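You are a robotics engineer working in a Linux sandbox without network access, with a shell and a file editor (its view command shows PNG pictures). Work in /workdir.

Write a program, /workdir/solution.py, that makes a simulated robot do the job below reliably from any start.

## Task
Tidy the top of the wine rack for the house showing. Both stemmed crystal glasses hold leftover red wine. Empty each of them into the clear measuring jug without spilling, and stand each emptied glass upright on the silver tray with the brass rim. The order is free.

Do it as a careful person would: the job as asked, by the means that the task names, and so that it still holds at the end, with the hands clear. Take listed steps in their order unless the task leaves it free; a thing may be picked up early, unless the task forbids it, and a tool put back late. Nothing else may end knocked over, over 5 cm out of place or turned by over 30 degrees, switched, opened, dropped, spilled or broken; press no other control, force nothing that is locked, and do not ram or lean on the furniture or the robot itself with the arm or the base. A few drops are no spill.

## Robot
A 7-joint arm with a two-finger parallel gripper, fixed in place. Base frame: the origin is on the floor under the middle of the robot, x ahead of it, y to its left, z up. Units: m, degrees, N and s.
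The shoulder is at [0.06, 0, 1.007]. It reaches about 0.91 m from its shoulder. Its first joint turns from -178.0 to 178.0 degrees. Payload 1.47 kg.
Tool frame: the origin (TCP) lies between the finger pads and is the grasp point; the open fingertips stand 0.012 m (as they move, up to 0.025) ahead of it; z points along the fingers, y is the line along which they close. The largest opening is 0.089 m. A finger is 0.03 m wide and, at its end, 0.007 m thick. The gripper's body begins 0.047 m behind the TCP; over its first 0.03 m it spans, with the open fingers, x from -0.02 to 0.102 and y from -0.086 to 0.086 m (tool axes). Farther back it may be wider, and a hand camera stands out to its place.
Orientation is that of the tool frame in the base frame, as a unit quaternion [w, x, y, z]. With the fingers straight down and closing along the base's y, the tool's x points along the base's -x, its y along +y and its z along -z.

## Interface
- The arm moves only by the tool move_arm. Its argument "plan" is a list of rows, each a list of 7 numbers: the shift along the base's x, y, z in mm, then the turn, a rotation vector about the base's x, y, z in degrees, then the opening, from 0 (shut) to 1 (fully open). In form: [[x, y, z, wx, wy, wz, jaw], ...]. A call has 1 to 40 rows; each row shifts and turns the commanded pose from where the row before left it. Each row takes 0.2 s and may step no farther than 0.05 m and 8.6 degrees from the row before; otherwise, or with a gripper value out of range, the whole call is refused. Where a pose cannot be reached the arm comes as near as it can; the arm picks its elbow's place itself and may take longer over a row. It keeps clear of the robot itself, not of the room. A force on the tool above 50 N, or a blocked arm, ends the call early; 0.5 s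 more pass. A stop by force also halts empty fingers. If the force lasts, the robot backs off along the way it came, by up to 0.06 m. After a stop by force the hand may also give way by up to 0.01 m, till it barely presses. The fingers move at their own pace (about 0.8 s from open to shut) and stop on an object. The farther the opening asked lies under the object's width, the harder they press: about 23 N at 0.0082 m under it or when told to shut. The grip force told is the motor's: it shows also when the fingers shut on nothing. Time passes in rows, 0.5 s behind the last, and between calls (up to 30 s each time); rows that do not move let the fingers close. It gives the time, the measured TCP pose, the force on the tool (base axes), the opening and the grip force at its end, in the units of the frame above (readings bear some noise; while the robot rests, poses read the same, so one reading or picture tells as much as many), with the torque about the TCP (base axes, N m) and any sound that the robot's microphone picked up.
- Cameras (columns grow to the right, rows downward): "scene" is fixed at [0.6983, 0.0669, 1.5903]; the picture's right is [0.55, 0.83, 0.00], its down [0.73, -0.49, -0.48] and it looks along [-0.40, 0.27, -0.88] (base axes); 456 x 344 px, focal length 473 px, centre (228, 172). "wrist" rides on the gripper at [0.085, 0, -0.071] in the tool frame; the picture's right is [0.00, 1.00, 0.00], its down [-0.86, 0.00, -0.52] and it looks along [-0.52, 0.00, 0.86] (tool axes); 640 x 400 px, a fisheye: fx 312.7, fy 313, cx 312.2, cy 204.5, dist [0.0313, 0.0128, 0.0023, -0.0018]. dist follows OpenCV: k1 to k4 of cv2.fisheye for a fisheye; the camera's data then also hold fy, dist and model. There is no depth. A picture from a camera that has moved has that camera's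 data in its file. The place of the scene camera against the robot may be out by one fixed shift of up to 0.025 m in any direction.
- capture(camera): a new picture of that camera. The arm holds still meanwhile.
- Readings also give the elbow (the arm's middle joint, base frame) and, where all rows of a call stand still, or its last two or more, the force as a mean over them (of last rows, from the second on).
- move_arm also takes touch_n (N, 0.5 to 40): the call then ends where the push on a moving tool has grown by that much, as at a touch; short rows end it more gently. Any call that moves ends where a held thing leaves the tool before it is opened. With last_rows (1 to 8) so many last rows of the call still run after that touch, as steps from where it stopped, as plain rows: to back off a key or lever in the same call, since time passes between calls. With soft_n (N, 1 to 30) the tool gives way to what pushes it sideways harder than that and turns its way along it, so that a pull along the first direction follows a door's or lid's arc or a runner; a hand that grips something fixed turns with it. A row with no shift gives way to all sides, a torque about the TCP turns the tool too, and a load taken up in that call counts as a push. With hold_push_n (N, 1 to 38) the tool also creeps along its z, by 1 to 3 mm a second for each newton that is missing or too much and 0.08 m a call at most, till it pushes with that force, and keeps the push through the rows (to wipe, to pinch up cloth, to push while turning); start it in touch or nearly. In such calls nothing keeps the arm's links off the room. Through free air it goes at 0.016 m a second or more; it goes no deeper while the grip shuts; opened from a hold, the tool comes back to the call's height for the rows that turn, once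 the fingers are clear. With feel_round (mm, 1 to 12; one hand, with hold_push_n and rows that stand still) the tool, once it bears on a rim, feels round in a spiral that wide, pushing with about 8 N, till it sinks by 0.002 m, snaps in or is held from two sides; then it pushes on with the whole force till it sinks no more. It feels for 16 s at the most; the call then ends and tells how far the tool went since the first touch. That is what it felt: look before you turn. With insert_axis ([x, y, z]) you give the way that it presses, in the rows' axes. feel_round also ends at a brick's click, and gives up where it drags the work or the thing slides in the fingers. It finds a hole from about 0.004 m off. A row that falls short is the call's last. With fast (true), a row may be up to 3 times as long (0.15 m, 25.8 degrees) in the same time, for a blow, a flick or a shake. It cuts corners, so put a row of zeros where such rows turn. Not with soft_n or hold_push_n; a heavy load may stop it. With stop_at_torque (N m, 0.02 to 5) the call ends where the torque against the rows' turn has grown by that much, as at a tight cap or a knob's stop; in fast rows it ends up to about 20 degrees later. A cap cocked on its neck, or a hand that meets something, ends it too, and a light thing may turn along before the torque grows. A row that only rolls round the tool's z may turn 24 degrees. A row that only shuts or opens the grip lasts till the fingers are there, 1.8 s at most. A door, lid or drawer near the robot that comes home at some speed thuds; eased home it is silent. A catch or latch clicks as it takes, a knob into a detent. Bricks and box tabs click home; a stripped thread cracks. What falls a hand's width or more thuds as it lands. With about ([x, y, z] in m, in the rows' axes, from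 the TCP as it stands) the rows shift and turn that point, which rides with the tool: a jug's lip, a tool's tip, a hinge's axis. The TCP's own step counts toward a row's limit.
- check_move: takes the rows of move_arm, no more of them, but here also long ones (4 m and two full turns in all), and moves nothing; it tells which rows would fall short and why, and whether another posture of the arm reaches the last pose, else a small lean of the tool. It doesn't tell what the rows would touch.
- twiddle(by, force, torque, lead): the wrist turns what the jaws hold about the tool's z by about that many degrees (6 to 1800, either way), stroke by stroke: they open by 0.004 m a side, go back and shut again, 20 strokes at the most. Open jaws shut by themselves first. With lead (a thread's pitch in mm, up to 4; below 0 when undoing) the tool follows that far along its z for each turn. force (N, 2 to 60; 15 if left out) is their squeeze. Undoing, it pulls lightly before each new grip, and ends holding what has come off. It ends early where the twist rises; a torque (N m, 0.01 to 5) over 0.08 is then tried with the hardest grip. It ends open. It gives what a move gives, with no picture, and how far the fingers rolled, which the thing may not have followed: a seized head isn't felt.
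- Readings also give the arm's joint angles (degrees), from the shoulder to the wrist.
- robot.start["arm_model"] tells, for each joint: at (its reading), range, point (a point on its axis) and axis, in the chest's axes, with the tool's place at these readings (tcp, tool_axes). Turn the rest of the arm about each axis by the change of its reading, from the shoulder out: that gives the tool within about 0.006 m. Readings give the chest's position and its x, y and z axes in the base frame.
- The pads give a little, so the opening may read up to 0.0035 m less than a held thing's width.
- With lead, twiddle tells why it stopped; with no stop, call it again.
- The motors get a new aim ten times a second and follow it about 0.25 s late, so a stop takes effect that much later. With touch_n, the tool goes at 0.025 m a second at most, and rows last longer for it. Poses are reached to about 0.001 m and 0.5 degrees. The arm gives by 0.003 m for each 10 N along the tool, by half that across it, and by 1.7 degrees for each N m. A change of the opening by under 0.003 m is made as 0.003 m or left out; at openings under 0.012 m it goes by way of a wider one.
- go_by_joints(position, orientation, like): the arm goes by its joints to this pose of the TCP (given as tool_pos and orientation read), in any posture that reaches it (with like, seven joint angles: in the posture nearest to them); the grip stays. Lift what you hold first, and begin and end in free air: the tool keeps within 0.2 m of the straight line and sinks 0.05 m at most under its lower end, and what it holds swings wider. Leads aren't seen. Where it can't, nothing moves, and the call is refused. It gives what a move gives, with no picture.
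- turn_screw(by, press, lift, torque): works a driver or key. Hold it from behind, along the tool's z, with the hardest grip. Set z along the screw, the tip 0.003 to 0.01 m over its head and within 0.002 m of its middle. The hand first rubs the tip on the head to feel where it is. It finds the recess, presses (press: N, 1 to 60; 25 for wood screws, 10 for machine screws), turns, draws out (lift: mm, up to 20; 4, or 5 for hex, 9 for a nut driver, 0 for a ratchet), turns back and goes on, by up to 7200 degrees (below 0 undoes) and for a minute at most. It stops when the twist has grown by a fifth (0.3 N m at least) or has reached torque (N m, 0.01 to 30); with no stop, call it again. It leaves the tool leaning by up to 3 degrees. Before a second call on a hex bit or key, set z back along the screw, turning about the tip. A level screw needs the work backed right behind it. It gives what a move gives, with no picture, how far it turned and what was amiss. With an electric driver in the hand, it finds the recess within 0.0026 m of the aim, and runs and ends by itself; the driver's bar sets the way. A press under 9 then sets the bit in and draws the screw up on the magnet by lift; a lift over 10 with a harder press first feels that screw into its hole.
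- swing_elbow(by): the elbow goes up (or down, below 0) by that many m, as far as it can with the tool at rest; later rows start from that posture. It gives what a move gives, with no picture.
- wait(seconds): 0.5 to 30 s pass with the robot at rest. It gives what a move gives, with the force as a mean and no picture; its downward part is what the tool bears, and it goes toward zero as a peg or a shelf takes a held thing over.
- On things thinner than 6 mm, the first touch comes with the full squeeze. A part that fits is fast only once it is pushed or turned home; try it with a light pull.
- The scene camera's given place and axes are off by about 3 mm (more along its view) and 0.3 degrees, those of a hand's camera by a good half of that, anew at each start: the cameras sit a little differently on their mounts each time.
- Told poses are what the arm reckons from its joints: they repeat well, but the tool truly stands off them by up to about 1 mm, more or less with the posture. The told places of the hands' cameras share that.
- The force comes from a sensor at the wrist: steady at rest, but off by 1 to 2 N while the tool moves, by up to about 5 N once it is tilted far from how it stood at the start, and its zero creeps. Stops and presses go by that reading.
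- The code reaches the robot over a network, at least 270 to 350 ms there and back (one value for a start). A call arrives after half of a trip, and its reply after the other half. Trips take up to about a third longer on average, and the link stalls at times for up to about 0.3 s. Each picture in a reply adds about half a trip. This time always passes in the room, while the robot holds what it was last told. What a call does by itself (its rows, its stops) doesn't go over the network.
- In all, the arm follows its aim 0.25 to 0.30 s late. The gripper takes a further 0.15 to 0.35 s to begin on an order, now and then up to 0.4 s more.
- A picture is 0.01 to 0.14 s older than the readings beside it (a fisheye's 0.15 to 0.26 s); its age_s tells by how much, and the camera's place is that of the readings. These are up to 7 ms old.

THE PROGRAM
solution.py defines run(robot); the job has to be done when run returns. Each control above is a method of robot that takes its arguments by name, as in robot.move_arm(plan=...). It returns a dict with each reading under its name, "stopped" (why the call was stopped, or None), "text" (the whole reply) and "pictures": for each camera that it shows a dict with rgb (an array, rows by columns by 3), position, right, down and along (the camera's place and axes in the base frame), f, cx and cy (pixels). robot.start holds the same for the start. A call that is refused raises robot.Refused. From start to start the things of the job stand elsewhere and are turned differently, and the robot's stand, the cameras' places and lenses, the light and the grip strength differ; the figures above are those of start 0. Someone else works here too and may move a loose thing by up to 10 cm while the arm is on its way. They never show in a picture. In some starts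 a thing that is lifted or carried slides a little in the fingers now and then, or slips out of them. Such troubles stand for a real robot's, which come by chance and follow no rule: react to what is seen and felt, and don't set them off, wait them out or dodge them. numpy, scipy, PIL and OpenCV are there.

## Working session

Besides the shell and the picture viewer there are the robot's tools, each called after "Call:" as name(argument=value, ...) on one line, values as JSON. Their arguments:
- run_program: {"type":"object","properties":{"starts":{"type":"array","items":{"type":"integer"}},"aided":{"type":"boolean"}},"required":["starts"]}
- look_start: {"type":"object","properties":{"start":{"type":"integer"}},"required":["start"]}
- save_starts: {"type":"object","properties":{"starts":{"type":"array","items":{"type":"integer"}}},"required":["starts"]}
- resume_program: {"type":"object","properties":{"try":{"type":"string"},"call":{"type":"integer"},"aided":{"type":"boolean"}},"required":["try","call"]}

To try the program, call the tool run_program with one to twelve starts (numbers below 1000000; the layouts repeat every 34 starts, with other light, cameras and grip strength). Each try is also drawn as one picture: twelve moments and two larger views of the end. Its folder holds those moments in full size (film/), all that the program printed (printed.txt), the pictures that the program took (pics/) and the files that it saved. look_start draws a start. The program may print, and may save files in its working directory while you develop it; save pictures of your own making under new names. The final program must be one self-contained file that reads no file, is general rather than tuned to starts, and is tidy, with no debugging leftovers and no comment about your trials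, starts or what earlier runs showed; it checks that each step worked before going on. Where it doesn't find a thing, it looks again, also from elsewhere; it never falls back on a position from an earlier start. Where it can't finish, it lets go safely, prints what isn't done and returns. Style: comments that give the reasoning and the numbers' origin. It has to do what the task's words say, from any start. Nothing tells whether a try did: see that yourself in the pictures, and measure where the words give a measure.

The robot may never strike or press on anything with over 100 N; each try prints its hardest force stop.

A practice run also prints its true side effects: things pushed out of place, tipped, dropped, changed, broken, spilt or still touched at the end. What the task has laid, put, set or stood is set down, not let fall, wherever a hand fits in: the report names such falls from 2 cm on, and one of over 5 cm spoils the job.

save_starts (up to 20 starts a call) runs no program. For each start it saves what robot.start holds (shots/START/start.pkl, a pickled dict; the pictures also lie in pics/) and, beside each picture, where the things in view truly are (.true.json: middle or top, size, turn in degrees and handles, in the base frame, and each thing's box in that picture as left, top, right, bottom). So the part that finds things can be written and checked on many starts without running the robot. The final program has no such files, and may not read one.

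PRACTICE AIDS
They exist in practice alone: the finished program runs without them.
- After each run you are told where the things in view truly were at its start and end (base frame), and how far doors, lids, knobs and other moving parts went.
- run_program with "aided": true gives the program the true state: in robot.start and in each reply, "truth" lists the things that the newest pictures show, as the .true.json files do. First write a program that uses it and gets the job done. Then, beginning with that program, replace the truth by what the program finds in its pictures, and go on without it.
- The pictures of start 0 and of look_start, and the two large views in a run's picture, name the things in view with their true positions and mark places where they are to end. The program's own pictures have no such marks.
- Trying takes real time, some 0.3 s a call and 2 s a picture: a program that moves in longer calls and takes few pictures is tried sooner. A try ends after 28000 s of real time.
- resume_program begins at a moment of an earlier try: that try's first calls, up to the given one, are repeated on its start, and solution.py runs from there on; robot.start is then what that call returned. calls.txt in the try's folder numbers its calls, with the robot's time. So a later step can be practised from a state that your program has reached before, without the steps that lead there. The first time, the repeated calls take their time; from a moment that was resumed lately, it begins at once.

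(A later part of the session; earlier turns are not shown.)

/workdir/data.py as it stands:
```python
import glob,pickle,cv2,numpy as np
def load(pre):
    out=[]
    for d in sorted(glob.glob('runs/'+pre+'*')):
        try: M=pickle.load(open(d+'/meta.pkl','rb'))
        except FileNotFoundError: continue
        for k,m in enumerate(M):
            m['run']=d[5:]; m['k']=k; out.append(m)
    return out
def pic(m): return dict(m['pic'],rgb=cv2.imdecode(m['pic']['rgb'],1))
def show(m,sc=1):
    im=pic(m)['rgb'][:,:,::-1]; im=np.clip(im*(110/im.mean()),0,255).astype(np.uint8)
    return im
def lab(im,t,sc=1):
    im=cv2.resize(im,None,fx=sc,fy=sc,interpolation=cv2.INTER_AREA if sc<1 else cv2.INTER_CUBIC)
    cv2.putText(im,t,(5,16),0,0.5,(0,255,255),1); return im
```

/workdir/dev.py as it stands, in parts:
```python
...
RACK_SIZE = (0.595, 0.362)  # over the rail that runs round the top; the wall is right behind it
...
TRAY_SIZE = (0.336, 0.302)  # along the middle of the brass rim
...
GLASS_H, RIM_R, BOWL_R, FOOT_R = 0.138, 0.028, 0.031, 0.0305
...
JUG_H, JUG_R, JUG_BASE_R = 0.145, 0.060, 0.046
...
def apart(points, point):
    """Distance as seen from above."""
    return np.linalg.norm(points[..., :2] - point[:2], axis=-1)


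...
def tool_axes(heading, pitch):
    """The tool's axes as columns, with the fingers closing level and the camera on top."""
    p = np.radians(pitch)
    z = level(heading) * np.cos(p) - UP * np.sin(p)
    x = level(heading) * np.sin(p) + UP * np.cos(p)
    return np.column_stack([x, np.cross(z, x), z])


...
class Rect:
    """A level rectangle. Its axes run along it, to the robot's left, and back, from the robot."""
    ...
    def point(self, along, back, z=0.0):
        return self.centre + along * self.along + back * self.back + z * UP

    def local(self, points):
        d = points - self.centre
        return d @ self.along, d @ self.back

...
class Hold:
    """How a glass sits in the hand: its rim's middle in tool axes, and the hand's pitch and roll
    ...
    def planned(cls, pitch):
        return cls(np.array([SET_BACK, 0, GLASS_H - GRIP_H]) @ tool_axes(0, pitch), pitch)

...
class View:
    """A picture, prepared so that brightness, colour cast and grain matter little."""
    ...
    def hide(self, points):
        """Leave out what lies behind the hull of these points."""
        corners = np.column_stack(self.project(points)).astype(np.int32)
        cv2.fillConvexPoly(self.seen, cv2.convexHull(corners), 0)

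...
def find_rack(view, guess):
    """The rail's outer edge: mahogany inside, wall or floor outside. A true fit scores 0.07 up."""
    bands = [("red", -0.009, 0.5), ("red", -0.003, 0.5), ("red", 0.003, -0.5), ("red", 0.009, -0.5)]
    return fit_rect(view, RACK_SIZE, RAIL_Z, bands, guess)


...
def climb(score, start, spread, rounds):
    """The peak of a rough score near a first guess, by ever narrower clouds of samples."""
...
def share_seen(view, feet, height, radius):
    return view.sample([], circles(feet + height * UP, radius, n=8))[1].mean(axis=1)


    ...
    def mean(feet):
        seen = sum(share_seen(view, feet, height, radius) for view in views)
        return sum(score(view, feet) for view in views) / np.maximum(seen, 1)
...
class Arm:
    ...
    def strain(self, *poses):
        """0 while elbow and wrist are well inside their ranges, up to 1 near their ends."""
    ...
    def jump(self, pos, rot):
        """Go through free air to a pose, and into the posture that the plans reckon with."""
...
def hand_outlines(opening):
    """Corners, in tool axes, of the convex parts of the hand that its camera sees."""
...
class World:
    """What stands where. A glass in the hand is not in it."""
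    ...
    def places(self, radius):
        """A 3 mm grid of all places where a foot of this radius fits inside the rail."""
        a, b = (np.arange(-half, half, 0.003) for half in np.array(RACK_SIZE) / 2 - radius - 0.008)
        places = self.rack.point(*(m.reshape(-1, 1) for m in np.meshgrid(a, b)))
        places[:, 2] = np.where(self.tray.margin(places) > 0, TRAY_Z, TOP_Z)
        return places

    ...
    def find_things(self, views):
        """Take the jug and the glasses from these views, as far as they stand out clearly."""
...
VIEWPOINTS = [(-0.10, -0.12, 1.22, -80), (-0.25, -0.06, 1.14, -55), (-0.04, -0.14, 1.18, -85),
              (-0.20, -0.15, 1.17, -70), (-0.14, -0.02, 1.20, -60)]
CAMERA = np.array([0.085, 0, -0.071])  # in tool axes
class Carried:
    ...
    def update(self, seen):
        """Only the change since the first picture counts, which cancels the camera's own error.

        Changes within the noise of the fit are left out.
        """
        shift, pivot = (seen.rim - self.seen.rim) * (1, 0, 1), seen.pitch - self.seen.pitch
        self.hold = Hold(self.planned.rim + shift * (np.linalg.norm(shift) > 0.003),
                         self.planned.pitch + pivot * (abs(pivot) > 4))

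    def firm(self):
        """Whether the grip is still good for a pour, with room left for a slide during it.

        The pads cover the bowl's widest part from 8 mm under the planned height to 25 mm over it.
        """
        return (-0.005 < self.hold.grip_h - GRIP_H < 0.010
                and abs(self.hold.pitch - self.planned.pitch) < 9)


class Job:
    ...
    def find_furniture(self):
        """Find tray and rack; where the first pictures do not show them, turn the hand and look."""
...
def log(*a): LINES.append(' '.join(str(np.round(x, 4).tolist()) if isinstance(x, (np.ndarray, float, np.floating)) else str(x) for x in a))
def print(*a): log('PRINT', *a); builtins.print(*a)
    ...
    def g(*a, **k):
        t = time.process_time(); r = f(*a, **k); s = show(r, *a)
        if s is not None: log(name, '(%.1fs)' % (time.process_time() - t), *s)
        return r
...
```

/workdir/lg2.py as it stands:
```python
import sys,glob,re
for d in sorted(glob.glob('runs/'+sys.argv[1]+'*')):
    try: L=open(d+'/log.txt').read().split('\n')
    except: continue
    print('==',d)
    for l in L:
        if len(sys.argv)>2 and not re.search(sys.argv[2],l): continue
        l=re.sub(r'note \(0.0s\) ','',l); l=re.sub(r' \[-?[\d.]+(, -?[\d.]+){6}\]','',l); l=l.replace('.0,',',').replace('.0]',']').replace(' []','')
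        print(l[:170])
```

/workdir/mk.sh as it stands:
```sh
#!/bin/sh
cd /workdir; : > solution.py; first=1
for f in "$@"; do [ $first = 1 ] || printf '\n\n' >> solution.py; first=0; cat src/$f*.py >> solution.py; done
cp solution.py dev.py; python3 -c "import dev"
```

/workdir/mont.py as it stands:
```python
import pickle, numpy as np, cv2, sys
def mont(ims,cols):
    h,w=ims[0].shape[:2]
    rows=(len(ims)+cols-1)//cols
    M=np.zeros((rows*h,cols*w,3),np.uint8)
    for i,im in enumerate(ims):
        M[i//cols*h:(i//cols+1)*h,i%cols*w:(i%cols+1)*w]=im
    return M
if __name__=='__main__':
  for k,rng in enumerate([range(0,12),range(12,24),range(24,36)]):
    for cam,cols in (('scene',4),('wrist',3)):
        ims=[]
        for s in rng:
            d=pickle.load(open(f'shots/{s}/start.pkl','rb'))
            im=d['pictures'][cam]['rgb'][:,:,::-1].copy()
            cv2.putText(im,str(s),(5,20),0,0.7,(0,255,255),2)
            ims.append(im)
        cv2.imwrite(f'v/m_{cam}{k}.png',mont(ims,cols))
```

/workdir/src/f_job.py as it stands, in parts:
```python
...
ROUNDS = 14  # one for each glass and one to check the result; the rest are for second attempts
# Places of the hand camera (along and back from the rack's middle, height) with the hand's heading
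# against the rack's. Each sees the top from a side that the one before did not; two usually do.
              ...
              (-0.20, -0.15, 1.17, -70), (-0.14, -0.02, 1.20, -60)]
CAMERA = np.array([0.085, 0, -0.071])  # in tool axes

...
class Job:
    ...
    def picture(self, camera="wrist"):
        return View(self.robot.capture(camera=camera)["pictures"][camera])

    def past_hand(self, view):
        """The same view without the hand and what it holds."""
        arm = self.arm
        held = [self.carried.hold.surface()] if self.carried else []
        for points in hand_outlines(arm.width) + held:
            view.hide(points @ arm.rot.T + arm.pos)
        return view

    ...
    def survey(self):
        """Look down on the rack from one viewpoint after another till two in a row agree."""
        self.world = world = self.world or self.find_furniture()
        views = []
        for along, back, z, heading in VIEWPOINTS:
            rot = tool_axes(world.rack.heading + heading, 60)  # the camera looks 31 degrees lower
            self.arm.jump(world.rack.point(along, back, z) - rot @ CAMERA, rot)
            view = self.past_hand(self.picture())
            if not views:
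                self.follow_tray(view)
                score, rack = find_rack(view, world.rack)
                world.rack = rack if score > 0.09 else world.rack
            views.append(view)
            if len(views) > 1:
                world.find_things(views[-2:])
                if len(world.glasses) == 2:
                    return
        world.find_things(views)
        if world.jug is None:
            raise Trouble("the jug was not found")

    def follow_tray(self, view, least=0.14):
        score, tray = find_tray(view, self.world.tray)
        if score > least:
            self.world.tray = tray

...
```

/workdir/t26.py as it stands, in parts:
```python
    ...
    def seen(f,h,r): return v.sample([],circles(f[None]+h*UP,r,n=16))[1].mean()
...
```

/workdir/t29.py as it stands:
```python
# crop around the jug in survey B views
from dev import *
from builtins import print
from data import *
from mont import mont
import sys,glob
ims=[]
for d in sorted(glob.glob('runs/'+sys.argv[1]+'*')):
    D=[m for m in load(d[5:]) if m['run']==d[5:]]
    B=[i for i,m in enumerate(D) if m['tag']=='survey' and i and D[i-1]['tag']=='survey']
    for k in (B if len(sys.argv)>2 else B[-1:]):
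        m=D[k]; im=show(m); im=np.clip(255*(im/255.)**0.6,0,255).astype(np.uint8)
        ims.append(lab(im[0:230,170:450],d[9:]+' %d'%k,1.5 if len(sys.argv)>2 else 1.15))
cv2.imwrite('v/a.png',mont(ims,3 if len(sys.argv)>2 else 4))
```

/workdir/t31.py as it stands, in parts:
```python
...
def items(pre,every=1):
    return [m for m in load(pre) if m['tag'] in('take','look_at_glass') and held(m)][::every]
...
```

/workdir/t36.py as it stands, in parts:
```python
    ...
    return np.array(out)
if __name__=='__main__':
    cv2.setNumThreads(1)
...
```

```bash
cd /workdir && python3 - <<'EOF'
s=open('/workdir/src/f_job.py').read()
old=s[s.index("        shift, pivot = (seen.rim"):s.index("    def firm(self):")]
new='''        first, planned = self.seen, self.planned
        shift = (seen.rim - first.rim) * (1, 0, 1)  # the pads keep it in their middle
        pitch, roll = (a if abs(a) > 3 else 0 for a in (seen.pitch - first.pitch, seen.roll - first.roll))
        self.hold = Hold(planned.rim + shift * (np.linalg.norm(shift) > 0.003), planned.pitch + pitch, roll)

'''
s=s.replace(old,new); open('/workdir/src/f_job.py','w').write(s)
EOF
./mk.sh a_ b_ c_ d_ e_ f_ z_ && cat > t37.py <<'EOF'
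from dev import *
from builtins import print
import pickle,os
cv2.setNumThreads(2)
if not os.path.exists('racks.pkl'):
    R={}
    for s in range(34):
        st=pickle.load(open(f'shots/{s}/start.pkl','rb'))
        class Rb: start=st
        w=Job(Rb()).find_furniture(); R[s]=(w.rack.centre,w.rack.heading,w.tray.centre,w.tray.heading)
    pickle.dump(R,open('racks.pkl','wb'))
R=pickle.load(open('racks.pkl','rb'))
def test(vp):
    along,back,z,heading,pitch=vp; cov=[];covg=[];strain=[]
    for s in range(0,34,2):
        st=pickle.load(open(f'shots/{s}/start.pkl','rb'))
        class Rb: start=st
        arm=Arm(Rb()); w=World(Rect(R[s][0],R[s][1],RACK_SIZE),Rect(R[s][2],R[s][3],TRAY_SIZE))
        rot=tool_axes(w.rack.heading+heading,pitch); eye=w.rack.point(along,back,z); pos=eye-rot@CAMERA
        p=dict(st['pictures']['wrist']); p.update(position=eye,right=rot@[0,1,0],down=rot@[-.857,0,-.515],along=rot@[-.515,0,.857])
        v=View(p)
        for pts in hand_outlines(.085): v.hide(pts@rot.T+pos)
        P=w.places(JUG_BASE_R)[::37]; cov.append(share_seen(v,P,JUG_H,JUG_R+.005).min())
        P=w.places(FOOT_R)[::37]; covg.append(min(share_seen(v,P,h,RIM_R+.005).min() for h in(0,GLASS_H)))
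        strain.append(arm.strain((pos,rot)))
    print(vp,'jug',np.round(min(cov),2),'glass',np.round(min(covg),2),'strain',np.round(np.percentile(np.minimum(strain,9),[50,100]),2))
for vp in VIEWPOINTS:
    for pitch in (60,52,45): test((*vp,pitch))
print([ (np.round(R[s][0][:2],2).tolist()) for s in range(0,34,3)])
EOF
python3 t37.py
```

```text
(-0.1, -0.12, 1.22, -80, 60) jug 0.38 glass 0.12 strain [0.   0.15]
(-0.1, -0.12, 1.22, -80, 52) jug 0.62 glass 0.0 strain [0.21 0.36]
(-0.1, -0.12, 1.22, -80, 45) jug 0.38 glass 0.0 strain [0.42 0.58]
(-0.25, -0.06, 1.14, -55, 60) jug 0.0 glass 0.0 strain [0. 0.]
(-0.25, -0.06, 1.14, -55, 52) jug 0.0 glass 0.0 strain [0. 0.]
(-0.25, -0.06, 1.14, -55, 45) jug 0.12 glass 0.0 strain [0. 0.]
(-0.04, -0.14, 1.18, -85, 60) jug 0.12 glass 0.0 strain [0.35 0.51]
(-0.04, -0.14, 1.18, -85, 52) jug 0.62 glass 0.12 strain [0.57 0.72]
(-0.04, -0.14, 1.18, -85, 45) jug 0.62 glass 0.0 strain [0.83 0.97]
(-0.2, -0.15, 1.17, -70, 60) jug 0.0 glass 0.0 strain [0.   0.22]
(-0.2, -0.15, 1.17, -70, 52) jug 0.0 glass 0.0 strain [0.12 0.35]
(-0.2, -0.15, 1.17, -70, 45) jug 0.5 glass 0.38 strain [0.21 0.45]
(-0.14, -0.02, 1.2, -60, 60) jug 0.25 glass 0.0 strain [0. 0.]
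(-0.14, -0.02, 1.2, -60, 52) jug 0.5 glass 0.0 strain [0. 0.]
(-0.14, -0.02, 1.2, -60, 45) jug 0.25 glass 0.0 strain [0.   0.08]
[[0.42, 0.44], [0.47, 0.47], [0.42, 0.38], [0.49, 0.47], [0.42, 0.38], [0.47, 0.39], [0.42, 0.44], [0.47, 0.46], [0.4, 0.42], [0.42, 0.45], [0.46, 0.4], [0.47, 0.42]]
```

```bash
cd /workdir && cat > t38.py <<'EOF'
from dev import *
from builtins import print
import pickle,itertools
R=pickle.load(open('racks.pkl','rb'))
S={s:pickle.load(open(f'shots/{s}/start.pkl','rb')) for s in (0,6,9,24)}
st=S[0]; v=View(st['pictures']['wrist'])
def test(vp):
    along,back,z,heading,pitch=vp; strain=[]
    for s,st in S.items():
        class Rb: start=st
        arm=Arm(Rb()); w=World(Rect(R[s][0],R[s][1],RACK_SIZE),Rect(R[s][2],R[s][3],TRAY_SIZE))
        rot=tool_axes(w.rack.heading+heading,pitch); eye=w.rack.point(along,back,z); pos=eye-rot@CAMERA
        strain.append(arm.strain((pos,rot)))
    v.eye=eye; v.axes=np.array([rot@[0,1,0],rot@[-.857,0,-.515],rot@[-.515,0,.857]]); v.seen[:]=1
    for pts in hand_outlines(.085): v.hide(pts@rot.T+pos)
    P=w.places(JUG_BASE_R)[::37]; P=P[w.rack.local(P)[0]<0.0]; j=(share_seen(v,P,JUG_H,JUG_R+.005)>.99).mean()
    P=w.places(FOOT_R)[::37]; P=P[w.rack.local(P)[0]<0.2]; g=((share_seen(v,P,0,FOOT_R)>.99)&(share_seen(v,P,GLASS_H,FOOT_R)>.99)).mean()
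    return vp,round(j,2),round(g,2),round(max(strain),2)
for vp in VIEWPOINTS: print(test((*vp,60)))
for al in (0.02,-0.06,-0.16,-0.24):
  for bk in (-0.2,-0.12,-0.03):
    r=[test((al,bk,z,h,p)) for z in (1.16,1.22) for h in (-90,-75,-60) for p in (40,46,52,60,66)]
    print(max(r,key=lambda x:x[1]+x[2]-max(0,x[3]-.3)-3*(x[0][2]-1.16)*.5))
EOF
python3 t38.py
```

```text
((-0.1, -0.12, 1.22, -80, 60), np.float64(0.74), np.float64(0.85), np.float64(0.1))
((-0.25, -0.06, 1.14, -55, 60), np.float64(0.47), np.float64(0.52), 0)
((-0.04, -0.14, 1.18, -85, 60), np.float64(0.57), np.float64(0.72), np.float64(0.49))
((-0.2, -0.15, 1.17, -70, 60), np.float64(0.42), np.float64(0.51), np.float64(0.12))
((-0.14, -0.02, 1.2, -60, 60), np.float64(0.75), np.float64(0.87), 0)
((0.02, -0.2, 1.22, -60, 60), np.float64(0.85), np.float64(0.75), np.float64(0.34))
((0.02, -0.12, 1.22, -75, 60), np.float64(0.78), np.float64(0.85), np.float64(0.18))
((0.02, -0.03, 1.22, -90, 66), np.float64(0.72), np.float64(0.89), 0)
((-0.06, -0.2, 1.22, -60, 52), np.float64(0.83), np.float64(0.81), np.float64(0.41))
((-0.06, -0.12, 1.22, -75, 52), np.float64(0.78), np.float64(0.88), np.float64(0.31))
((-0.06, -0.03, 1.22, -90, 66), np.float64(0.78), np.float64(0.88), 0)
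((-0.16, -0.2, 1.22, -60, 46), np.float64(0.92), np.float64(0.9), np.float64(0.22))
((-0.16, -0.12, 1.22, -75, 52), np.float64(0.88), np.float64(0.98), np.float64(0.11))
((-0.16, -0.03, 1.22, -60, 60), np.float64(0.84), np.float64(0.9), 0)
((-0.24, -0.2, 1.22, -60, 40), np.float64(1.0), np.float64(1.0), 0)
((-0.24, -0.12, 1.22, -60, 46), np.float64(0.93), np.float64(0.97), 0)
((-0.24, -0.03, 1.22, -75, 60), np.float64(0.78), np.float64(0.94), 0)
```

```bash
cd /workdir && python3 - <<'EOF'
s=open('/workdir/src/f_job.py').read()
old=s[s.index("# Places of the hand camera"):s.index("CAMERA = ")]
new='''# Places of the hand camera (along and back from the rack's middle, height), with the hand's heading
# against the rack's and its pitch; the camera looks 31 degrees lower. Each sees the top from a side
# that the one before did not, and two usually do.
VIEWPOINTS = [(-0.10, -0.12, 1.22, -80, 60), (-0.25, -0.06, 1.14, -55, 60),
              (-0.16, -0.12, 1.22, -75, 52), (-0.24, -0.20, 1.22, -60, 40),
              (-0.14, -0.03, 1.22, -60, 60)]
'''
s=s.replace(old,new)
s=s.replace('''        for along, back, z, heading in VIEWPOINTS:
            rot = tool_axes(world.rack.heading + heading, 60)  # the camera looks 31 degrees lower
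''','''        for along, back, z, heading, pitch in VIEWPOINTS:
            rot = tool_axes(world.rack.heading + heading, pitch)
''')
open('/workdir/src/f_job.py','w').write(s)
EOF
cat > src/y_exp.py <<'EOF'
def survey(self):
    self.world = world = self.world or self.find_furniture()
    views = []
    for along, back, z, heading, pitch in VIEWPOINTS:
        rot = tool_axes(world.rack.heading + heading, pitch)
        self.arm.jump(world.rack.point(along, back, z) - rot @ CAMERA, rot)
        view = self.past_hand(self.picture())
        if not views:
            self.follow_tray(view)
            score, rack = find_rack(view, world.rack)
            world.rack = rack if score > 0.09 else world.rack
        views.append(view)
    log('RACK', world.rack.centre, world.rack.heading, world.tray.centre, world.tray.heading)
    world.find_things(views[:2])
Job.survey = survey
EOF
./mk.sh a_ b_ c_ d_ e_ f_ y_ z_ && echo ok
```

```text
ok
```

Call:
run_program(starts=[4,7,8,9,10,12,13,14,15,16,33,5], aided=true)

```text
start 4: the program ran to its end; ended at 182 s after 78 calls; force stops 0; side effects: none; picture: runs/020_start4/film.png
truly, at the start (base frame, m): crystal wine glass middle [0.564, 0.129, 0.804], turned 135.0 degrees; measuring jug middle [0.678, 0.277, 0.807], turned -135.0 degrees; brass-rimmed tray top [0.444, 0.412, 0.74], turned 135.0 degrees; crystal wine glass middle [0.545, 0.216, 0.804], turned 152.0 degrees
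truly, at the end (base frame, m): crystal wine glass middle [0.364, 0.41, 0.808], turned 160.0 degrees; measuring jug middle [0.678, 0.277, 0.807], turned -135.0 degrees; brass-rimmed tray top [0.444, 0.412, 0.74], turned 135.0 degrees; crystal wine glass middle [0.451, 0.329, 0.808], turned -157.0 degrees; brass-rimmed tray middle [0.444, 0.412, 0.75], turned 135.0 degrees
Both glasses are empty and stand on the tray.

start 7: the program ran to its end; ended at 185 s after 78 calls; force stops 0; side effects: none; picture: runs/020_start7/film.png
truly, at the start (base frame, m): crystal wine glass middle [0.53, 0.234, 0.804], turned 135.0 degrees; measuring jug middle [0.627, 0.414, 0.807], turned 17.0 degrees; brass-rimmed tray top [0.374, 0.548, 0.74], turned -44.0 degrees; crystal wine glass middle [0.48, 0.327, 0.804], turned -29.0 degrees
truly, at the end (base frame, m): crystal wine glass middle [0.293, 0.55, 0.808], turned 163.0 degrees; measuring jug middle [0.627, 0.414, 0.807], turned 17.0 degrees; brass-rimmed tray top [0.374, 0.548, 0.74], turned -44.0 degrees; crystal wine glass middle [0.379, 0.466, 0.808], turned -9.0 degrees
Both glasses are empty and stand on the tray.

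start 8: the program ran to its end; ended at 190 s after 78 calls; force stops 0; side effects: none; picture: runs/020_start8/film.png
truly, at the start (base frame, m): crystal wine glass middle [0.567, 0.126, 0.804], turned 135.0 degrees; measuring jug middle [0.681, 0.275, 0.807], turned -135.0 degrees; brass-rimmed tray top [0.447, 0.409, 0.74], turned 135.0 degrees; crystal wine glass middle [0.548, 0.213, 0.804], turned 152.0 degrees
truly, at the end (base frame, m): crystal wine glass middle [0.437, 0.49, 0.808], turned 174.0 degrees; measuring jug middle [0.681, 0.275, 0.807], turned -135.0 degrees; brass-rimmed tray top [0.447, 0.409, 0.74], turned 135.0 degrees; crystal wine glass middle [0.404, 0.373, 0.808], turned -160.0 degrees; brass-rimmed tray middle [0.447, 0.409, 0.75], turned 135.0 degrees
Both glasses are empty and stand on the tray.

start 9: the program ran to its end; ended at 182 s after 78 calls; force stops 0; side effects: none; picture: runs/020_start9/film.png
truly, at the start (base frame, m): crystal wine glass middle [0.568, 0.196, 0.804], turned 135.0 degrees; measuring jug middle [0.672, 0.361, 0.807], turned -65.0 degrees; brass-rimmed tray top [0.422, 0.523, 0.74], turned 130.0 degrees; crystal wine glass middle [0.549, 0.283, 0.804], turned 152.0 degrees
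truly, at the end (base frame, m): crystal wine glass middle [0.33, 0.538, 0.808], turned 177.0 degrees; measuring jug middle [0.672, 0.361, 0.807], turned -65.0 degrees; brass-rimmed tray top [0.422, 0.523, 0.74], turned 130.0 degrees; crystal wine glass middle [0.41, 0.44, 0.808], turned 165.0 degrees
Both glasses are empty and stand on the tray.

start 10: the program ran to its end; ended at 184 s after 78 calls; force stops 0; side effects: none; picture: runs/020_start10/film.png
truly, at the start (base frame, m): crystal wine glass middle [0.566, 0.22, 0.804], turned -32.0 degrees; measuring jug middle [0.647, 0.349, 0.807], turned -71.0 degrees; brass-rimmed tray top [0.404, 0.489, 0.74], turned 135.0 degrees; crystal wine glass middle [0.449, 0.233, 0.804], turned -131.0 degrees
truly, at the end (base frame, m): crystal wine glass middle [0.318, 0.489, 0.808], turned 6.0 degrees; measuring jug middle [0.647, 0.349, 0.807], turned -71.0 degrees; brass-rimmed tray top [0.404, 0.489, 0.74], turned 135.0 degrees; crystal wine glass middle [0.404, 0.405, 0.808], turned -119.0 degrees
Both glasses are empty and stand on the tray.

start 12: the program ran to its end; ended at 179 s after 78 calls; force stops 0; side effects: none; picture: runs/020_start12/film.png
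truly, at the start (base frame, m): crystal wine glass middle [0.523, 0.174, 0.804], turned 7.0 degrees; measuring jug middle [0.604, 0.292, 0.807], turned 130.0 degrees; brass-rimmed tray top [0.362, 0.447, 0.74], turned 135.0 degrees; crystal wine glass middle [0.463, 0.251, 0.804], turned 152.0 degrees
truly, at the end (base frame, m): crystal wine glass middle [0.276, 0.451, 0.808], turned 61.0 degrees; measuring jug middle [0.604, 0.292, 0.807], turned 130.0 degrees; brass-rimmed tray top [0.362, 0.447, 0.74], turned 135.0 degrees; crystal wine glass middle [0.358, 0.367, 0.808], turned 176.0 degrees
Both glasses are empty and stand on the tray.

start 13: the program ran to its end; ended at 189 s after 78 calls; force stops 0; side effects: none; picture: runs/020_start13/film.png
truly, at the start (base frame, m): crystal wine glass middle [0.525, 0.164, 0.804], turned 62.0 degrees; measuring jug middle [0.62, 0.292, 0.807], turned -116.0 degrees; brass-rimmed tray top [0.335, 0.45, 0.74], turned 135.0 degrees; crystal wine glass middle [0.436, 0.254, 0.804], turned 152.0 degrees
truly, at the end (base frame, m): crystal wine glass middle [0.252, 0.457, 0.808], turned 121.0 degrees; measuring jug middle [0.62, 0.292, 0.807], turned -116.0 degrees; crystal wine glass middle [0.373, 0.411, 0.808], turned 155.0 degrees
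Both glasses are empty and stand on the tray.

start 14: the program ran to its end; ended at 191 s after 78 calls; force stops 0; side effects: none; picture: runs/020_start14/film.png
truly, at the start (base frame, m): crystal wine glass middle [0.424, 0.191, 0.804], turned -65.0 degrees; measuring jug middle [0.528, 0.357, 0.807], turned -135.0 degrees; brass-rimmed tray top [0.294, 0.491, 0.74], turned 135.0 degrees; crystal wine glass middle [0.395, 0.295, 0.804], turned 152.0 degrees
truly, at the end (base frame, m): crystal wine glass middle [0.208, 0.493, 0.808], turned -15.0 degrees; measuring jug middle [0.528, 0.357, 0.807], turned -135.0 degrees; brass-rimmed tray top [0.294, 0.491, 0.74], turned 135.0 degrees; crystal wine glass middle [0.295, 0.411, 0.808], turned -155.0 degrees
Both glasses are empty and stand on the tray.

start 15: the program ran to its end; ended at 177 s after 78 calls; force stops 0; side effects: none; picture: runs/020_start15/film.png
truly, at the start (base frame, m): crystal wine glass middle [0.573, 0.119, 0.804], turned 135.0 degrees; measuring jug middle [0.687, 0.268, 0.807], turned -135.0 degrees; brass-rimmed tray top [0.453, 0.402, 0.74], turned 135.0 degrees; crystal wine glass middle [0.554, 0.206, 0.804], turned 152.0 degrees
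truly, at the end (base frame, m): crystal wine glass middle [0.448, 0.482, 0.808], turned 173.0 degrees; measuring jug middle [0.687, 0.268, 0.807], turned -135.0 degrees; brass-rimmed tray top [0.453, 0.402, 0.74], turned 135.0 degrees; crystal wine glass middle [0.416, 0.361, 0.808], turned -155.0 degrees; brass-rimmed tray middle [0.453, 0.402, 0.75], turned 135.0 degrees
Both glasses are empty and stand on the tray.

start 16: the program ran to its end; ended at 182 s after 78 calls; force stops 0; side effects: none; picture: runs/020_start16/film.png
truly, at the start (base frame, m): crystal wine glass middle [0.527, 0.146, 0.804], turned 44.0 degrees; measuring jug middle [0.612, 0.298, 0.807], turned -30.0 degrees; brass-rimmed tray top [0.33, 0.455, 0.74], turned 135.0 degrees; crystal wine glass middle [0.431, 0.26, 0.804], turned 152.0 degrees
truly, at the end (base frame, m): crystal wine glass middle [0.243, 0.459, 0.808], turned 105.0 degrees; measuring jug middle [0.612, 0.298, 0.807], turned -30.0 degrees; brass-rimmed tray top [0.33, 0.455, 0.74], turned 135.0 degrees; crystal wine glass middle [0.367, 0.417, 0.808], turned 155.0 degrees
Both glasses are empty and stand on the tray.

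start 33: the program ran to its end; ended at 187 s after 78 calls; force stops 0; side effects: none; picture: runs/020_start33/film.png
truly, at the start (base frame, m): crystal wine glass middle [0.537, 0.156, 0.804], turned 135.0 degrees; measuring jug middle [0.65, 0.305, 0.807], turned -135.0 degrees; brass-rimmed tray top [0.416, 0.439, 0.74], turned 135.0 degrees; crystal wine glass middle [0.518, 0.243, 0.804], turned 152.0 degrees
truly, at the end (base frame, m): crystal wine glass middle [0.333, 0.446, 0.808], turned 161.0 degrees; measuring jug middle [0.65, 0.305, 0.807], turned -135.0 degrees; brass-rimmed tray top [0.416, 0.439, 0.74], turned 135.0 degrees; crystal wine glass middle [0.422, 0.363, 0.808], turned -156.0 degrees; brass-rimmed tray middle [0.416, 0.439, 0.75], turned 135.0 degrees
Both glasses are empty and stand on the tray.

start 5: the program ran to its end; ended at 183 s after 78 calls; force stops 0; side effects: none; picture: runs/020_start5/film.png
truly, at the start (base frame, m): crystal wine glass middle [0.53, 0.093, 0.804], turned 135.0 degrees; measuring jug middle [0.667, 0.248, 0.807], turned -145.0 degrees; brass-rimmed tray top [0.409, 0.375, 0.74], turned 135.0 degrees; crystal wine glass middle [0.511, 0.18, 0.804], turned 152.0 degrees
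truly, at the end (base frame, m): crystal wine glass middle [0.33, 0.39, 0.808], turned 172.0 degrees; measuring jug middle [0.667, 0.248, 0.807], turned -145.0 degrees; crystal wine glass middle [0.454, 0.337, 0.808], turned 157.0 degrees; brass-rimmed tray middle [0.409, 0.375, 0.75], turned 135.0 degrees
Both glasses are empty and stand on the tray.
```

```bash
cd /workdir && python3 lg2.py 019_start28 | grep -v 'find_t\|find_r' | sed -n '1,42p' | cut -c1-150; cat > t39.py <<'EOF'
from dev import *
import dev
from builtins import print
from data import *
from multiprocessing import Pool
import re,sys
def so(score, places, count, gap):
    scores, peaks = score(places), []
    for _ in range(count + 1):
        peaks.append(climb(score, places[np.argmax(scores)], [0.002, 0.002, 0], rounds=2))
        scores[apart(places, peaks[-1][1]) < gap] = -1
    M.append(min(p[0] for p in peaks[:count])/peaks[count][0])
    return [foot for best, foot in peaks[:count]]
dev.standing_out=so; M=[]
def job(run):
    D=[m for m in load(run) if m['run']==run and m['tag']=='survey']
    RK=[eval('('+re.sub(r'(\]|\d) (\[|\d)',r'\1,\2',l[5:])+')') for l in open(f'runs/{run}/log.txt') if l.startswith('RACK')]
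    o=run
    for k in range(3):
        w=World(Rect(np.array(RK[k][0]),RK[k][1],RACK_SIZE),Rect(np.array(RK[k][2]),RK[k][3],TRAY_SIZE)); V=[]
        for m in D[5*k:5*k+5]:
            v=View(pic(m)); V.append(v)
            for pts in hand_outlines(m['width']): v.hide(pts@m['rot'].T+m['pos'])
        T=[np.array(t['centre']) for t in D[5*k]['truth'] if 'glass' in t['name']]; o+='\n  '
        for vs in (V[:2],V[1:3],V[2:4],V[3:5],V):
            M.clear(); w.find_things(vs)
            if len(vs)==2 and vs[0] is V[0]: j0=w.jug
            e=max(min(apart(g.foot,t) for g in w.glasses) for t in T)
            o+=' | j%.2f e%.0f g%.2f e%.0f f%d h%d'%(M[0],1e3*apart(w.jug,j0),M[1],e*1e3,sum(g.full for g in w.glasses),len(w.handles))
    return o
if __name__=='__main__':
    cv2.setNumThreads(1)
    for o in Pool(2).map(job,sorted({d[5:] for d in glob.glob('runs/020*')})): print(o)
EOF
time python3 t39.py
```

```text
== runs/019_start28
  t0.0  [0.1901, 0.4218, 1.1729] [0, 0, 0] 0.0888 0.1
  t7.0  [0.4552, 0.1714, 1.116] [0, 0.6, 0.2] 0.0888 0.1
PIC 0 survey ('cry', [0.597, 0.174, 0.804], 0) ('mea', [0.669, 0.316, 0.807], 0) ('cry', [0.537, 0.254, 0.804], 0)
  t10.4  [0.6152, 0.1265, 1.0364] [0.6, 0.3, 0.4] 0.0888 0.1
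PIC 1 survey ('cry', [0.597, 0.174, 0.804], 0) ('mea', [0.669, 0.316, 0.807], 0) ('cry', [0.537, 0.254, 0.804], 0)
plan_grasps (0.4s) 59 [0.5976, 0.1753, 0.735] 88.0617 25
  t18.6  [0.5957, 0.1413, 0.9296] [0.6, 0.3, -0.2] 0.0821 0.0
PIC 2 take ('cry', [0.597, 0.174, 0.804], 0) ('mea', [0.669, 0.316, 0.807], 0) ('cry', [0.537, 0.254, 0.804], 0)
here_and_elsewhere (0.1s) jug_score 0.7104 0.5075
here_and_elsewhere (0.1s) glass_score 0.8562 0.377
here_and_elsewhere (0.1s) glass_score 0.8157 0.377
changed (0.3s) False
  t21.3  [0.598, 0.1717, 0.9201] [-0.1, 0.1, -0.3] 0.0821 0.0
  t25.9  [0.5974, 0.1712, 0.8456] [0.5, 0, 0.1] 0.0821 0.1 HELD [-36, -0, 20] 0
PIC 3 take HELD [-36, -0, 20] 0
fit_hold (1.1s) 1.7295 rim [0.4, 0.3, -1.8] dh -1.1 dpitch -0.2
  t29.7  [0.5973, 0.1712, 0.8458] [-0.2, 0.2, 0.8] 0.0599 22.7 HELD [-37, -0, 20] 1
plan_ease (0.0s) [0, 0, 0]
  t33.7  [0.5973, 0.1719, 0.8847] [0.3, -0.1, -2] 0.0599 22.1 HELD [-37, 0, 20] 0
PIC 4 look_at_glass HELD [-37, 0, 20] 0
fit_hold (1.2s) 1.6326 rim [0.4, 1.5, 0.3] dh -0.2 dpitch -0.6
  t38.6  [0.5972, 0.1714, 1.0154] [0.3, 0.4, -1.6] 0.0599 22.6 HELD [-36, -0, 21] 0
PIC 5 look_at_glass HELD [-36, -0, 21] 0
fit_hold (1.1s) 1.738 rim [-0.1, 1.5, 0.5] dh 0.3 dpitch -0.4
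wine_left (0.0s) True
plan_pours (0.6s) 2 57.743
  t45.9  [0.588, 0.3486, 1.0172] [0.6, 0.1, -1.5] 0.0599 21.8 HELD [-36, -1, 20] 25
PIC 6 look_at_glass HELD [-36, -1, 20] 25
fit_hold (1.1s) 1.6363 rim [1.9, 1, -0.3] dh -1.9 dpitch -1.9
here_and_elsewhere (0.1s) jug_score 0.4383 1.3
  t49.8  [0.5868, 0.3497, 1.0153] [0.1, -0.1, -1.2] 0.0599 21.7 HELD [-36, -1, 21] 0
PRINT Starting the step afresh: the jug no longer stands where it was seen
PIC 7 look_at_glass HELD [-36, -1, 21] 0
fit_hold (1.1s) 1.7572 rim [0.7, 1.2, 0.6] dh -0.4 dpitch 0.2
plan_places (0.2s) 30 [0.3537, 0.4548, 0.74] 112.152
  t57.6  [0.598, 0.1712, 0.8957] [0.1, 0.1, -1.4] 0.0599 21.6 HELD [-37, 0, 20] 1
PIC 8 look_at_glass HELD [-36, 0, 21] 1
fit_hold (0.9s) 1.6084 rim [0, 1.5, 0.3] dh 0.1 dpitch -1.0
  t60.7  [0.5973, 0.1708, 0.8797] [0.6, -0.1, -1.8] 0.0599 22.3 HELD [-36, 0, 21] 0
  t65.4 stopped in row 19: the force on the tool changed b [0.5975, 0.1716, 0.8455] [0.1, 0.1, 0.2] 0.0599 22.2 HELD [-36, 0, 21] 0
  t67.4  [0.5971, 0.1708, 0.8456] [0.7, -0.4, 0.3] 0.0815 0.1 HELD [-36, 1, 21] 0
020_start10
   | j1.77 e0 g2.38 e4 f2 h1 | j2.18 e2 g2.36 e3 f2 h1 | j1.93 e1 g3.22 e3 f2 h1 | j2.29 e2 g2.84 e3 f2 h1 | j2.41 e2 g3.44 e3 f2 h1
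   | j1.95 e0 g2.62 e4 f1 h1 | j1.81 e2 g2.32 e4 f1 h1 | j1.74 e2 g2.28 e4 f1 h1 | j1.63 e1 g2.23 e4 f1 h1 | j2.42 e1 g2.76 e4 f1 h1
   | j2.09 e0 g1.79 e5 f0 h1 | j1.87 e0 g1.55 e6 f0 h1 | j1.89 e1 g1.99 e5 f0 h1 | j2.30 e0 g1.74 e4 f0 h1 | j2.61 e0 g2.16 e5 f0 h1
020_start12
   | j1.36 e0 g2.23 e3 f2 h1 | j1.55 e0 g2.45 e4 f2 h1 | j2.17 e0 g2.90 e5 f2 h2 | j2.36 e1 g2.58 e4 f2 h1 | j1.33 e1 g2.78 e4 f2 h1
   | j1.71 e0 g2.03 e3 f1 h1 | j1.87 e1 g2.32 e3 f1 h1 | j1.73 e1 g2.18 e4 f1 h1 | j2.05 e1 g2.10 e3 f1 h1 | j1.42 e0 g2.58 e3 f1 h1
   | j1.95 e0 g1.49 e5 f0 h1 | j2.03 e1 g1.34 e5 f0 h1 | j2.41 e1 g1.80 e2 f0 h1 | j2.56 e1 g1.69 e2 f0 h1 | j1.48 e0 g1.98 e3 f0 h1
020_start13
   | j1.73 e0 g2.37 e5 f2 h1 | j2.03 e1 g2.13 e5 f2 h1 | j1.99 e0 g2.51 e6 f2 h2 | j2.53 e1 g2.44 e5 f2 h1 | j2.45 e0 g2.88 e5 f2 h1
   | j2.41 e0 g1.90 e5 f1 h1 | j2.28 e0 g2.04 e5 f1 h1 | j1.89 e0 g1.96 e6 f1 h1 | j2.24 e0 g2.23 e4 f1 h1 | j2.37 e0 g2.49 e4 f1 h1
   | j2.49 e0 g2.08 e3 f0 h1 | j2.42 e1 g2.22 e3 f0 h1 | j1.95 e1 g1.93 e4 f0 h1 | j2.40 e0 g1.99 e4 f0 h1 | j2.38 e0 g2.47 e3 f0 h1
020_start14
   | j2.27 e0 g3.16 e2 f2 h1 | j1.95 e0 g2.77 e2 f2 h1 | j2.24 e1 g2.59 e2 f2 h1 | j2.29 e1 g2.74 e3 f2 h1 | j2.10 e0 g3.42 e3 f2 h1
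   | j2.67 e0 g2.35 e1 f1 h1 | j2.55 e0 g2.09 e2 f1 h1 | j2.18 e0 g2.23 e2 f1 h1 | j2.10 e1 g2.46 e2 f1 h1 | j2.41 e1 g2.93 e2 f1 h1
   | j2.78 e0 g2.00 e1 f0 h1 | j2.79 e0 g1.90 e1 f0 h1 | j2.25 e0 g1.95 e2 f0 h1 | j2.30 e1 g2.02 e2 f0 h1 | j2.48 e0 g2.18 e1 f0 h1
020_start15
   | j1.76 e0 g2.42 e3 f2 h1 | j1.99 e0 g2.26 e4 f2 h1 | j2.29 e1 g3.00 e3 f2 h1 | j1.90 e2 g2.78 e3 f2 h2 | j1.51 e1 g3.15 e3 f2 h1
   | j1.97 e0 g2.04 e6 f1 h1 | j2.13 e0 g1.93 e3 f1 h1 | j1.67 e0 g2.22 e3 f1 h1 | j1.82 e1 g1.95 e3 f1 h1 | j1.31 e0 g2.24 e3 f1 h1
   | j2.08 e0 g1.76 e4 f0 h1 | j2.02 e0 g1.90 e2 f0 h1 | j1.85 e0 g2.38 e2 f0 h1 | j1.84 e1 g1.80 e2 f0 h1 | j1.38 e0 g2.29 e2 f0 h1
020_start16
   | j1.92 e0 g2.08 e2 f2 h2 | j1.75 e1 g2.34 e2 f2 h2 | j2.21 e0 g2.85 e3 f2 h2 | j2.11 e1 g2.82 e1 f2 h1 | j2.55 e0 g2.67 e1 f2 h1
   | j2.61 e0 g2.10 e1 f1 h1 | j2.40 e1 g2.01 e2 f1 h1 | j2.24 e0 g2.15 e3 f1 h1 | j1.98 e0 g2.31 e4 f1 h1 | j2.65 e0 g2.43 e1 f1 h1
   | j2.40 e0 g2.02 e2 f0 h1 | j2.35 e0 g2.11 e2 f0 h1 | j2.44 e1 g2.32 e3 f0 h1 | j2.46 e1 g2.40 e3 f0 h1 | j2.43 e0 g2.35 e2 f0 h1
020_start33
   | j1.54 e0 g2.42 e6 f2 h1 | j1.83 e0 g2.25 e6 f2 h1 | j2.06 e1 g3.37 e7 f2 h2 | j2.12 e1 g2.96 e8 f2 h1 | j2.12 e1 g3.21 e7 f2 h2
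   | j1.75 e0 g1.59 e5 f1 h1 | j2.13 e0 g1.50 e6 f1 h1 | j2.09 e1 g2.07 e7 f1 h1 | j2.18 e1 g2.17 e8 f1 h1 | j2.39 e0 g2.15 e6 f1 h1
   | j2.06 e0 g1.49 e4 f0 h1 | j2.16 e0 g1.72 e5 f0 h1 | j2.18 e1 g2.27 e5 f0 h1 | j2.20 e1 g2.18 e5 f0 h1 | j2.36 e0 g2.17 e5 f0 h1
020_start4
   | j1.77 e0 g2.48 e1 f2 h1 | j1.86 e0 g2.48 e2 f2 h1 | j2.30 e1 g2.99 e3 f2 h1 | j2.06 e2 g2.79 e4 f2 h2 | j1.51 e1 g3.42 e2 f2 h1
   | j2.06 e0 g1.77 e4 f1 h1 | j2.10 e1 g2.00 e3 f1 h1 | j1.44 e1 g2.19 e3 f1 h1 | j1.93 e2 g2.19 e3 f1 h1 | j1.46 e1 g2.48 e3 f1 h1
   | j2.16 e0 g1.77 e5 f0 h1 | j2.23 e0 g1.90 e2 f0 h1 | j1.51 e1 g2.21 e1 f0 h1 | j1.89 e2 g1.92 e1 f0 h1 | j1.43 e1 g2.51 e2 f0 h1
020_start5
   | j2.01 e0 g2.20 e2 f2 h4 | j1.94 e1 g2.79 e3 f2 h2 | j2.23 e1 g3.17 e3 f2 h2 | j2.19 e1 g2.68 e4 f2 h2 | j1.58 e0 g3.38 e3 f2 h2
   | j1.80 e0 g1.62 e3 f1 h3 | j1.98 e0 g1.65 e3 f1 h2 | j1.76 e1 g1.87 e3 f1 h1 | j1.86 e1 g1.94 e4 f1 h1 | j1.25 e0 g2.33 e3 f1 h1
   | j1.98 e0 g1.63 e3 f0 h4 | j2.00 e0 g1.80 e3 f0 h2 | j1.44 e1 g1.99 e3 f0 h2 | j2.04 e1 g2.01 e3 f0 h1 | j1.32 e0 g2.46 e3 f0 h2
020_start7
   | j1.79 e0 g2.76 e4 f2 h1 | j1.61 e1 g2.09 e4 f2 h1 | j1.51 e0 g2.23 e5 f2 h3 | j2.53 e1 g2.56 e5 f2 h2 | j1.31 e0 g2.99 e4 f2 h2
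   | j2.47 e0 g1.98 e4 f1 h1 | j2.13 e0 g1.53 e4 f1 h1 | j2.16 e1 g1.61 e5 f1 h3 | j2.82 e0 g1.89 e5 f1 h2 | j1.55 e0 g2.16 e4 f1 h2
   | j2.54 e0 g1.62 e4 f0 h1 | j2.21 e1 g1.13 e5 f0 h1 | j1.61 e1 g1.35 e3 f0 h3 | j2.87 e1 g1.34 e3 f0 h2 | j1.53 e0 g1.77 e3 f0 h2
020_start8
   | j1.78 e0 g2.33 e5 f2 h1 | j2.05 e3 g2.28 e4 f2 h1 | j1.42 e2 g2.78 e4 f2 h1 | j1.90 e2 g3.20 e5 f2 h1 | j1.46 e2 g3.42 e4 f2 h1
   | j2.24 e0 g1.93 e6 f1 h1 | j2.36 e0 g1.81 e6 f1 h1 | j2.25 e0 g2.15 e6 f1 h1 | j1.94 e0 g2.10 e6 f1 h2 | j2.47 e0 g2.08 e6 f1 h1
   | j1.89 e0 g1.83 e6 f0 h1 | j2.05 e0 g1.56 e7 f0 h1 | j2.20 e0 g2.02 e7 f0 h1 | j1.85 e1 g1.82 e6 f0 h1 | j2.40 e0 g1.94 e6 f0 h1
020_start9
   | j2.09 e0 g2.52 e4 f2 h2 | j1.98 e1 g2.46 e5 f2 h1 | j2.28 e0 g3.23 e3 f2 h1 | j2.46 e0 g2.80 e6 f2 h1 | j2.79 e0 g3.17 e4 f2 h1
   | j2.70 e0 g2.40 e4 f1 h12 | j2.54 e0 g2.48 e3 f1 h4 | j2.00 e1 g2.38 e4 f1 h1 | j2.30 e1 g2.22 e5 f1 h1 | j2.55 e0 g2.80 e4 f1 h2
   | j2.73 e0 g1.97 e4 f0 h3 | j2.77 e0 g1.49 e3 f0 h3 | j2.33 e1 g2.23 e4 f0 h1 | j2.40 e0 g2.01 e3 f0 h1 | j1.81 e0 g2.37 e3 f0 h1
real	4m12.850s
user	7m31.871s
sys	0m40.699s
```

```bash
cd /workdir
python3 - <<'EOF'
s=open('/workdir/src/f_job.py').read()
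s=s.replace('''        world.find_things(views)
        if world.jug is None:''','''        if world.jug is None:''')
open('/workdir/src/f_job.py','w').write(s)
EOF
./mk.sh a_ b_ c_ d_ e_ f_ z_; python3 - <<'EOF'
import sys; sys.path.insert(0,'/workdir')
from data import *
for m in load('019_start28')[:12]:
    print(m['k'],m['tag'],m['pos'].round(3),[(t['name'][:3],t['centre']) for t in m['truth'] if 'jug' in t['name']])
EOF
python3 t29.py 020
```

```text
0 survey [0.455 0.171 1.116] [('mea', [0.669, 0.316, 0.807])]
1 survey [0.615 0.126 1.036] [('mea', [0.669, 0.316, 0.807])]
2 take [0.596 0.141 0.93 ] [('mea', [0.669, 0.316, 0.807])]
3 take [0.597 0.171 0.846] [('mea', [0.707, 0.286, 0.807])]
4 look_at_glass [0.597 0.172 0.885] [('mea', [0.707, 0.286, 0.807])]
5 look_at_glass [0.597 0.171 1.015] [('mea', [0.707, 0.286, 0.807])]
6 look_at_glass [0.588 0.349 1.017] [('mea', [0.707, 0.286, 0.807])]
7 look_at_glass [0.587 0.35  1.015] [('mea', [0.707, 0.286, 0.807])]
8 look_at_glass [0.598 0.171 0.896] [('mea', [0.707, 0.286, 0.807])]
9 survey [0.451 0.195 1.116] [('mea', [0.707, 0.286, 0.807])]
10 survey [0.617 0.129 1.036] [('mea', [0.707, 0.286, 0.807])]
11 take [0.596 0.142 0.929] [('mea', [0.707, 0.286, 0.807])]
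```

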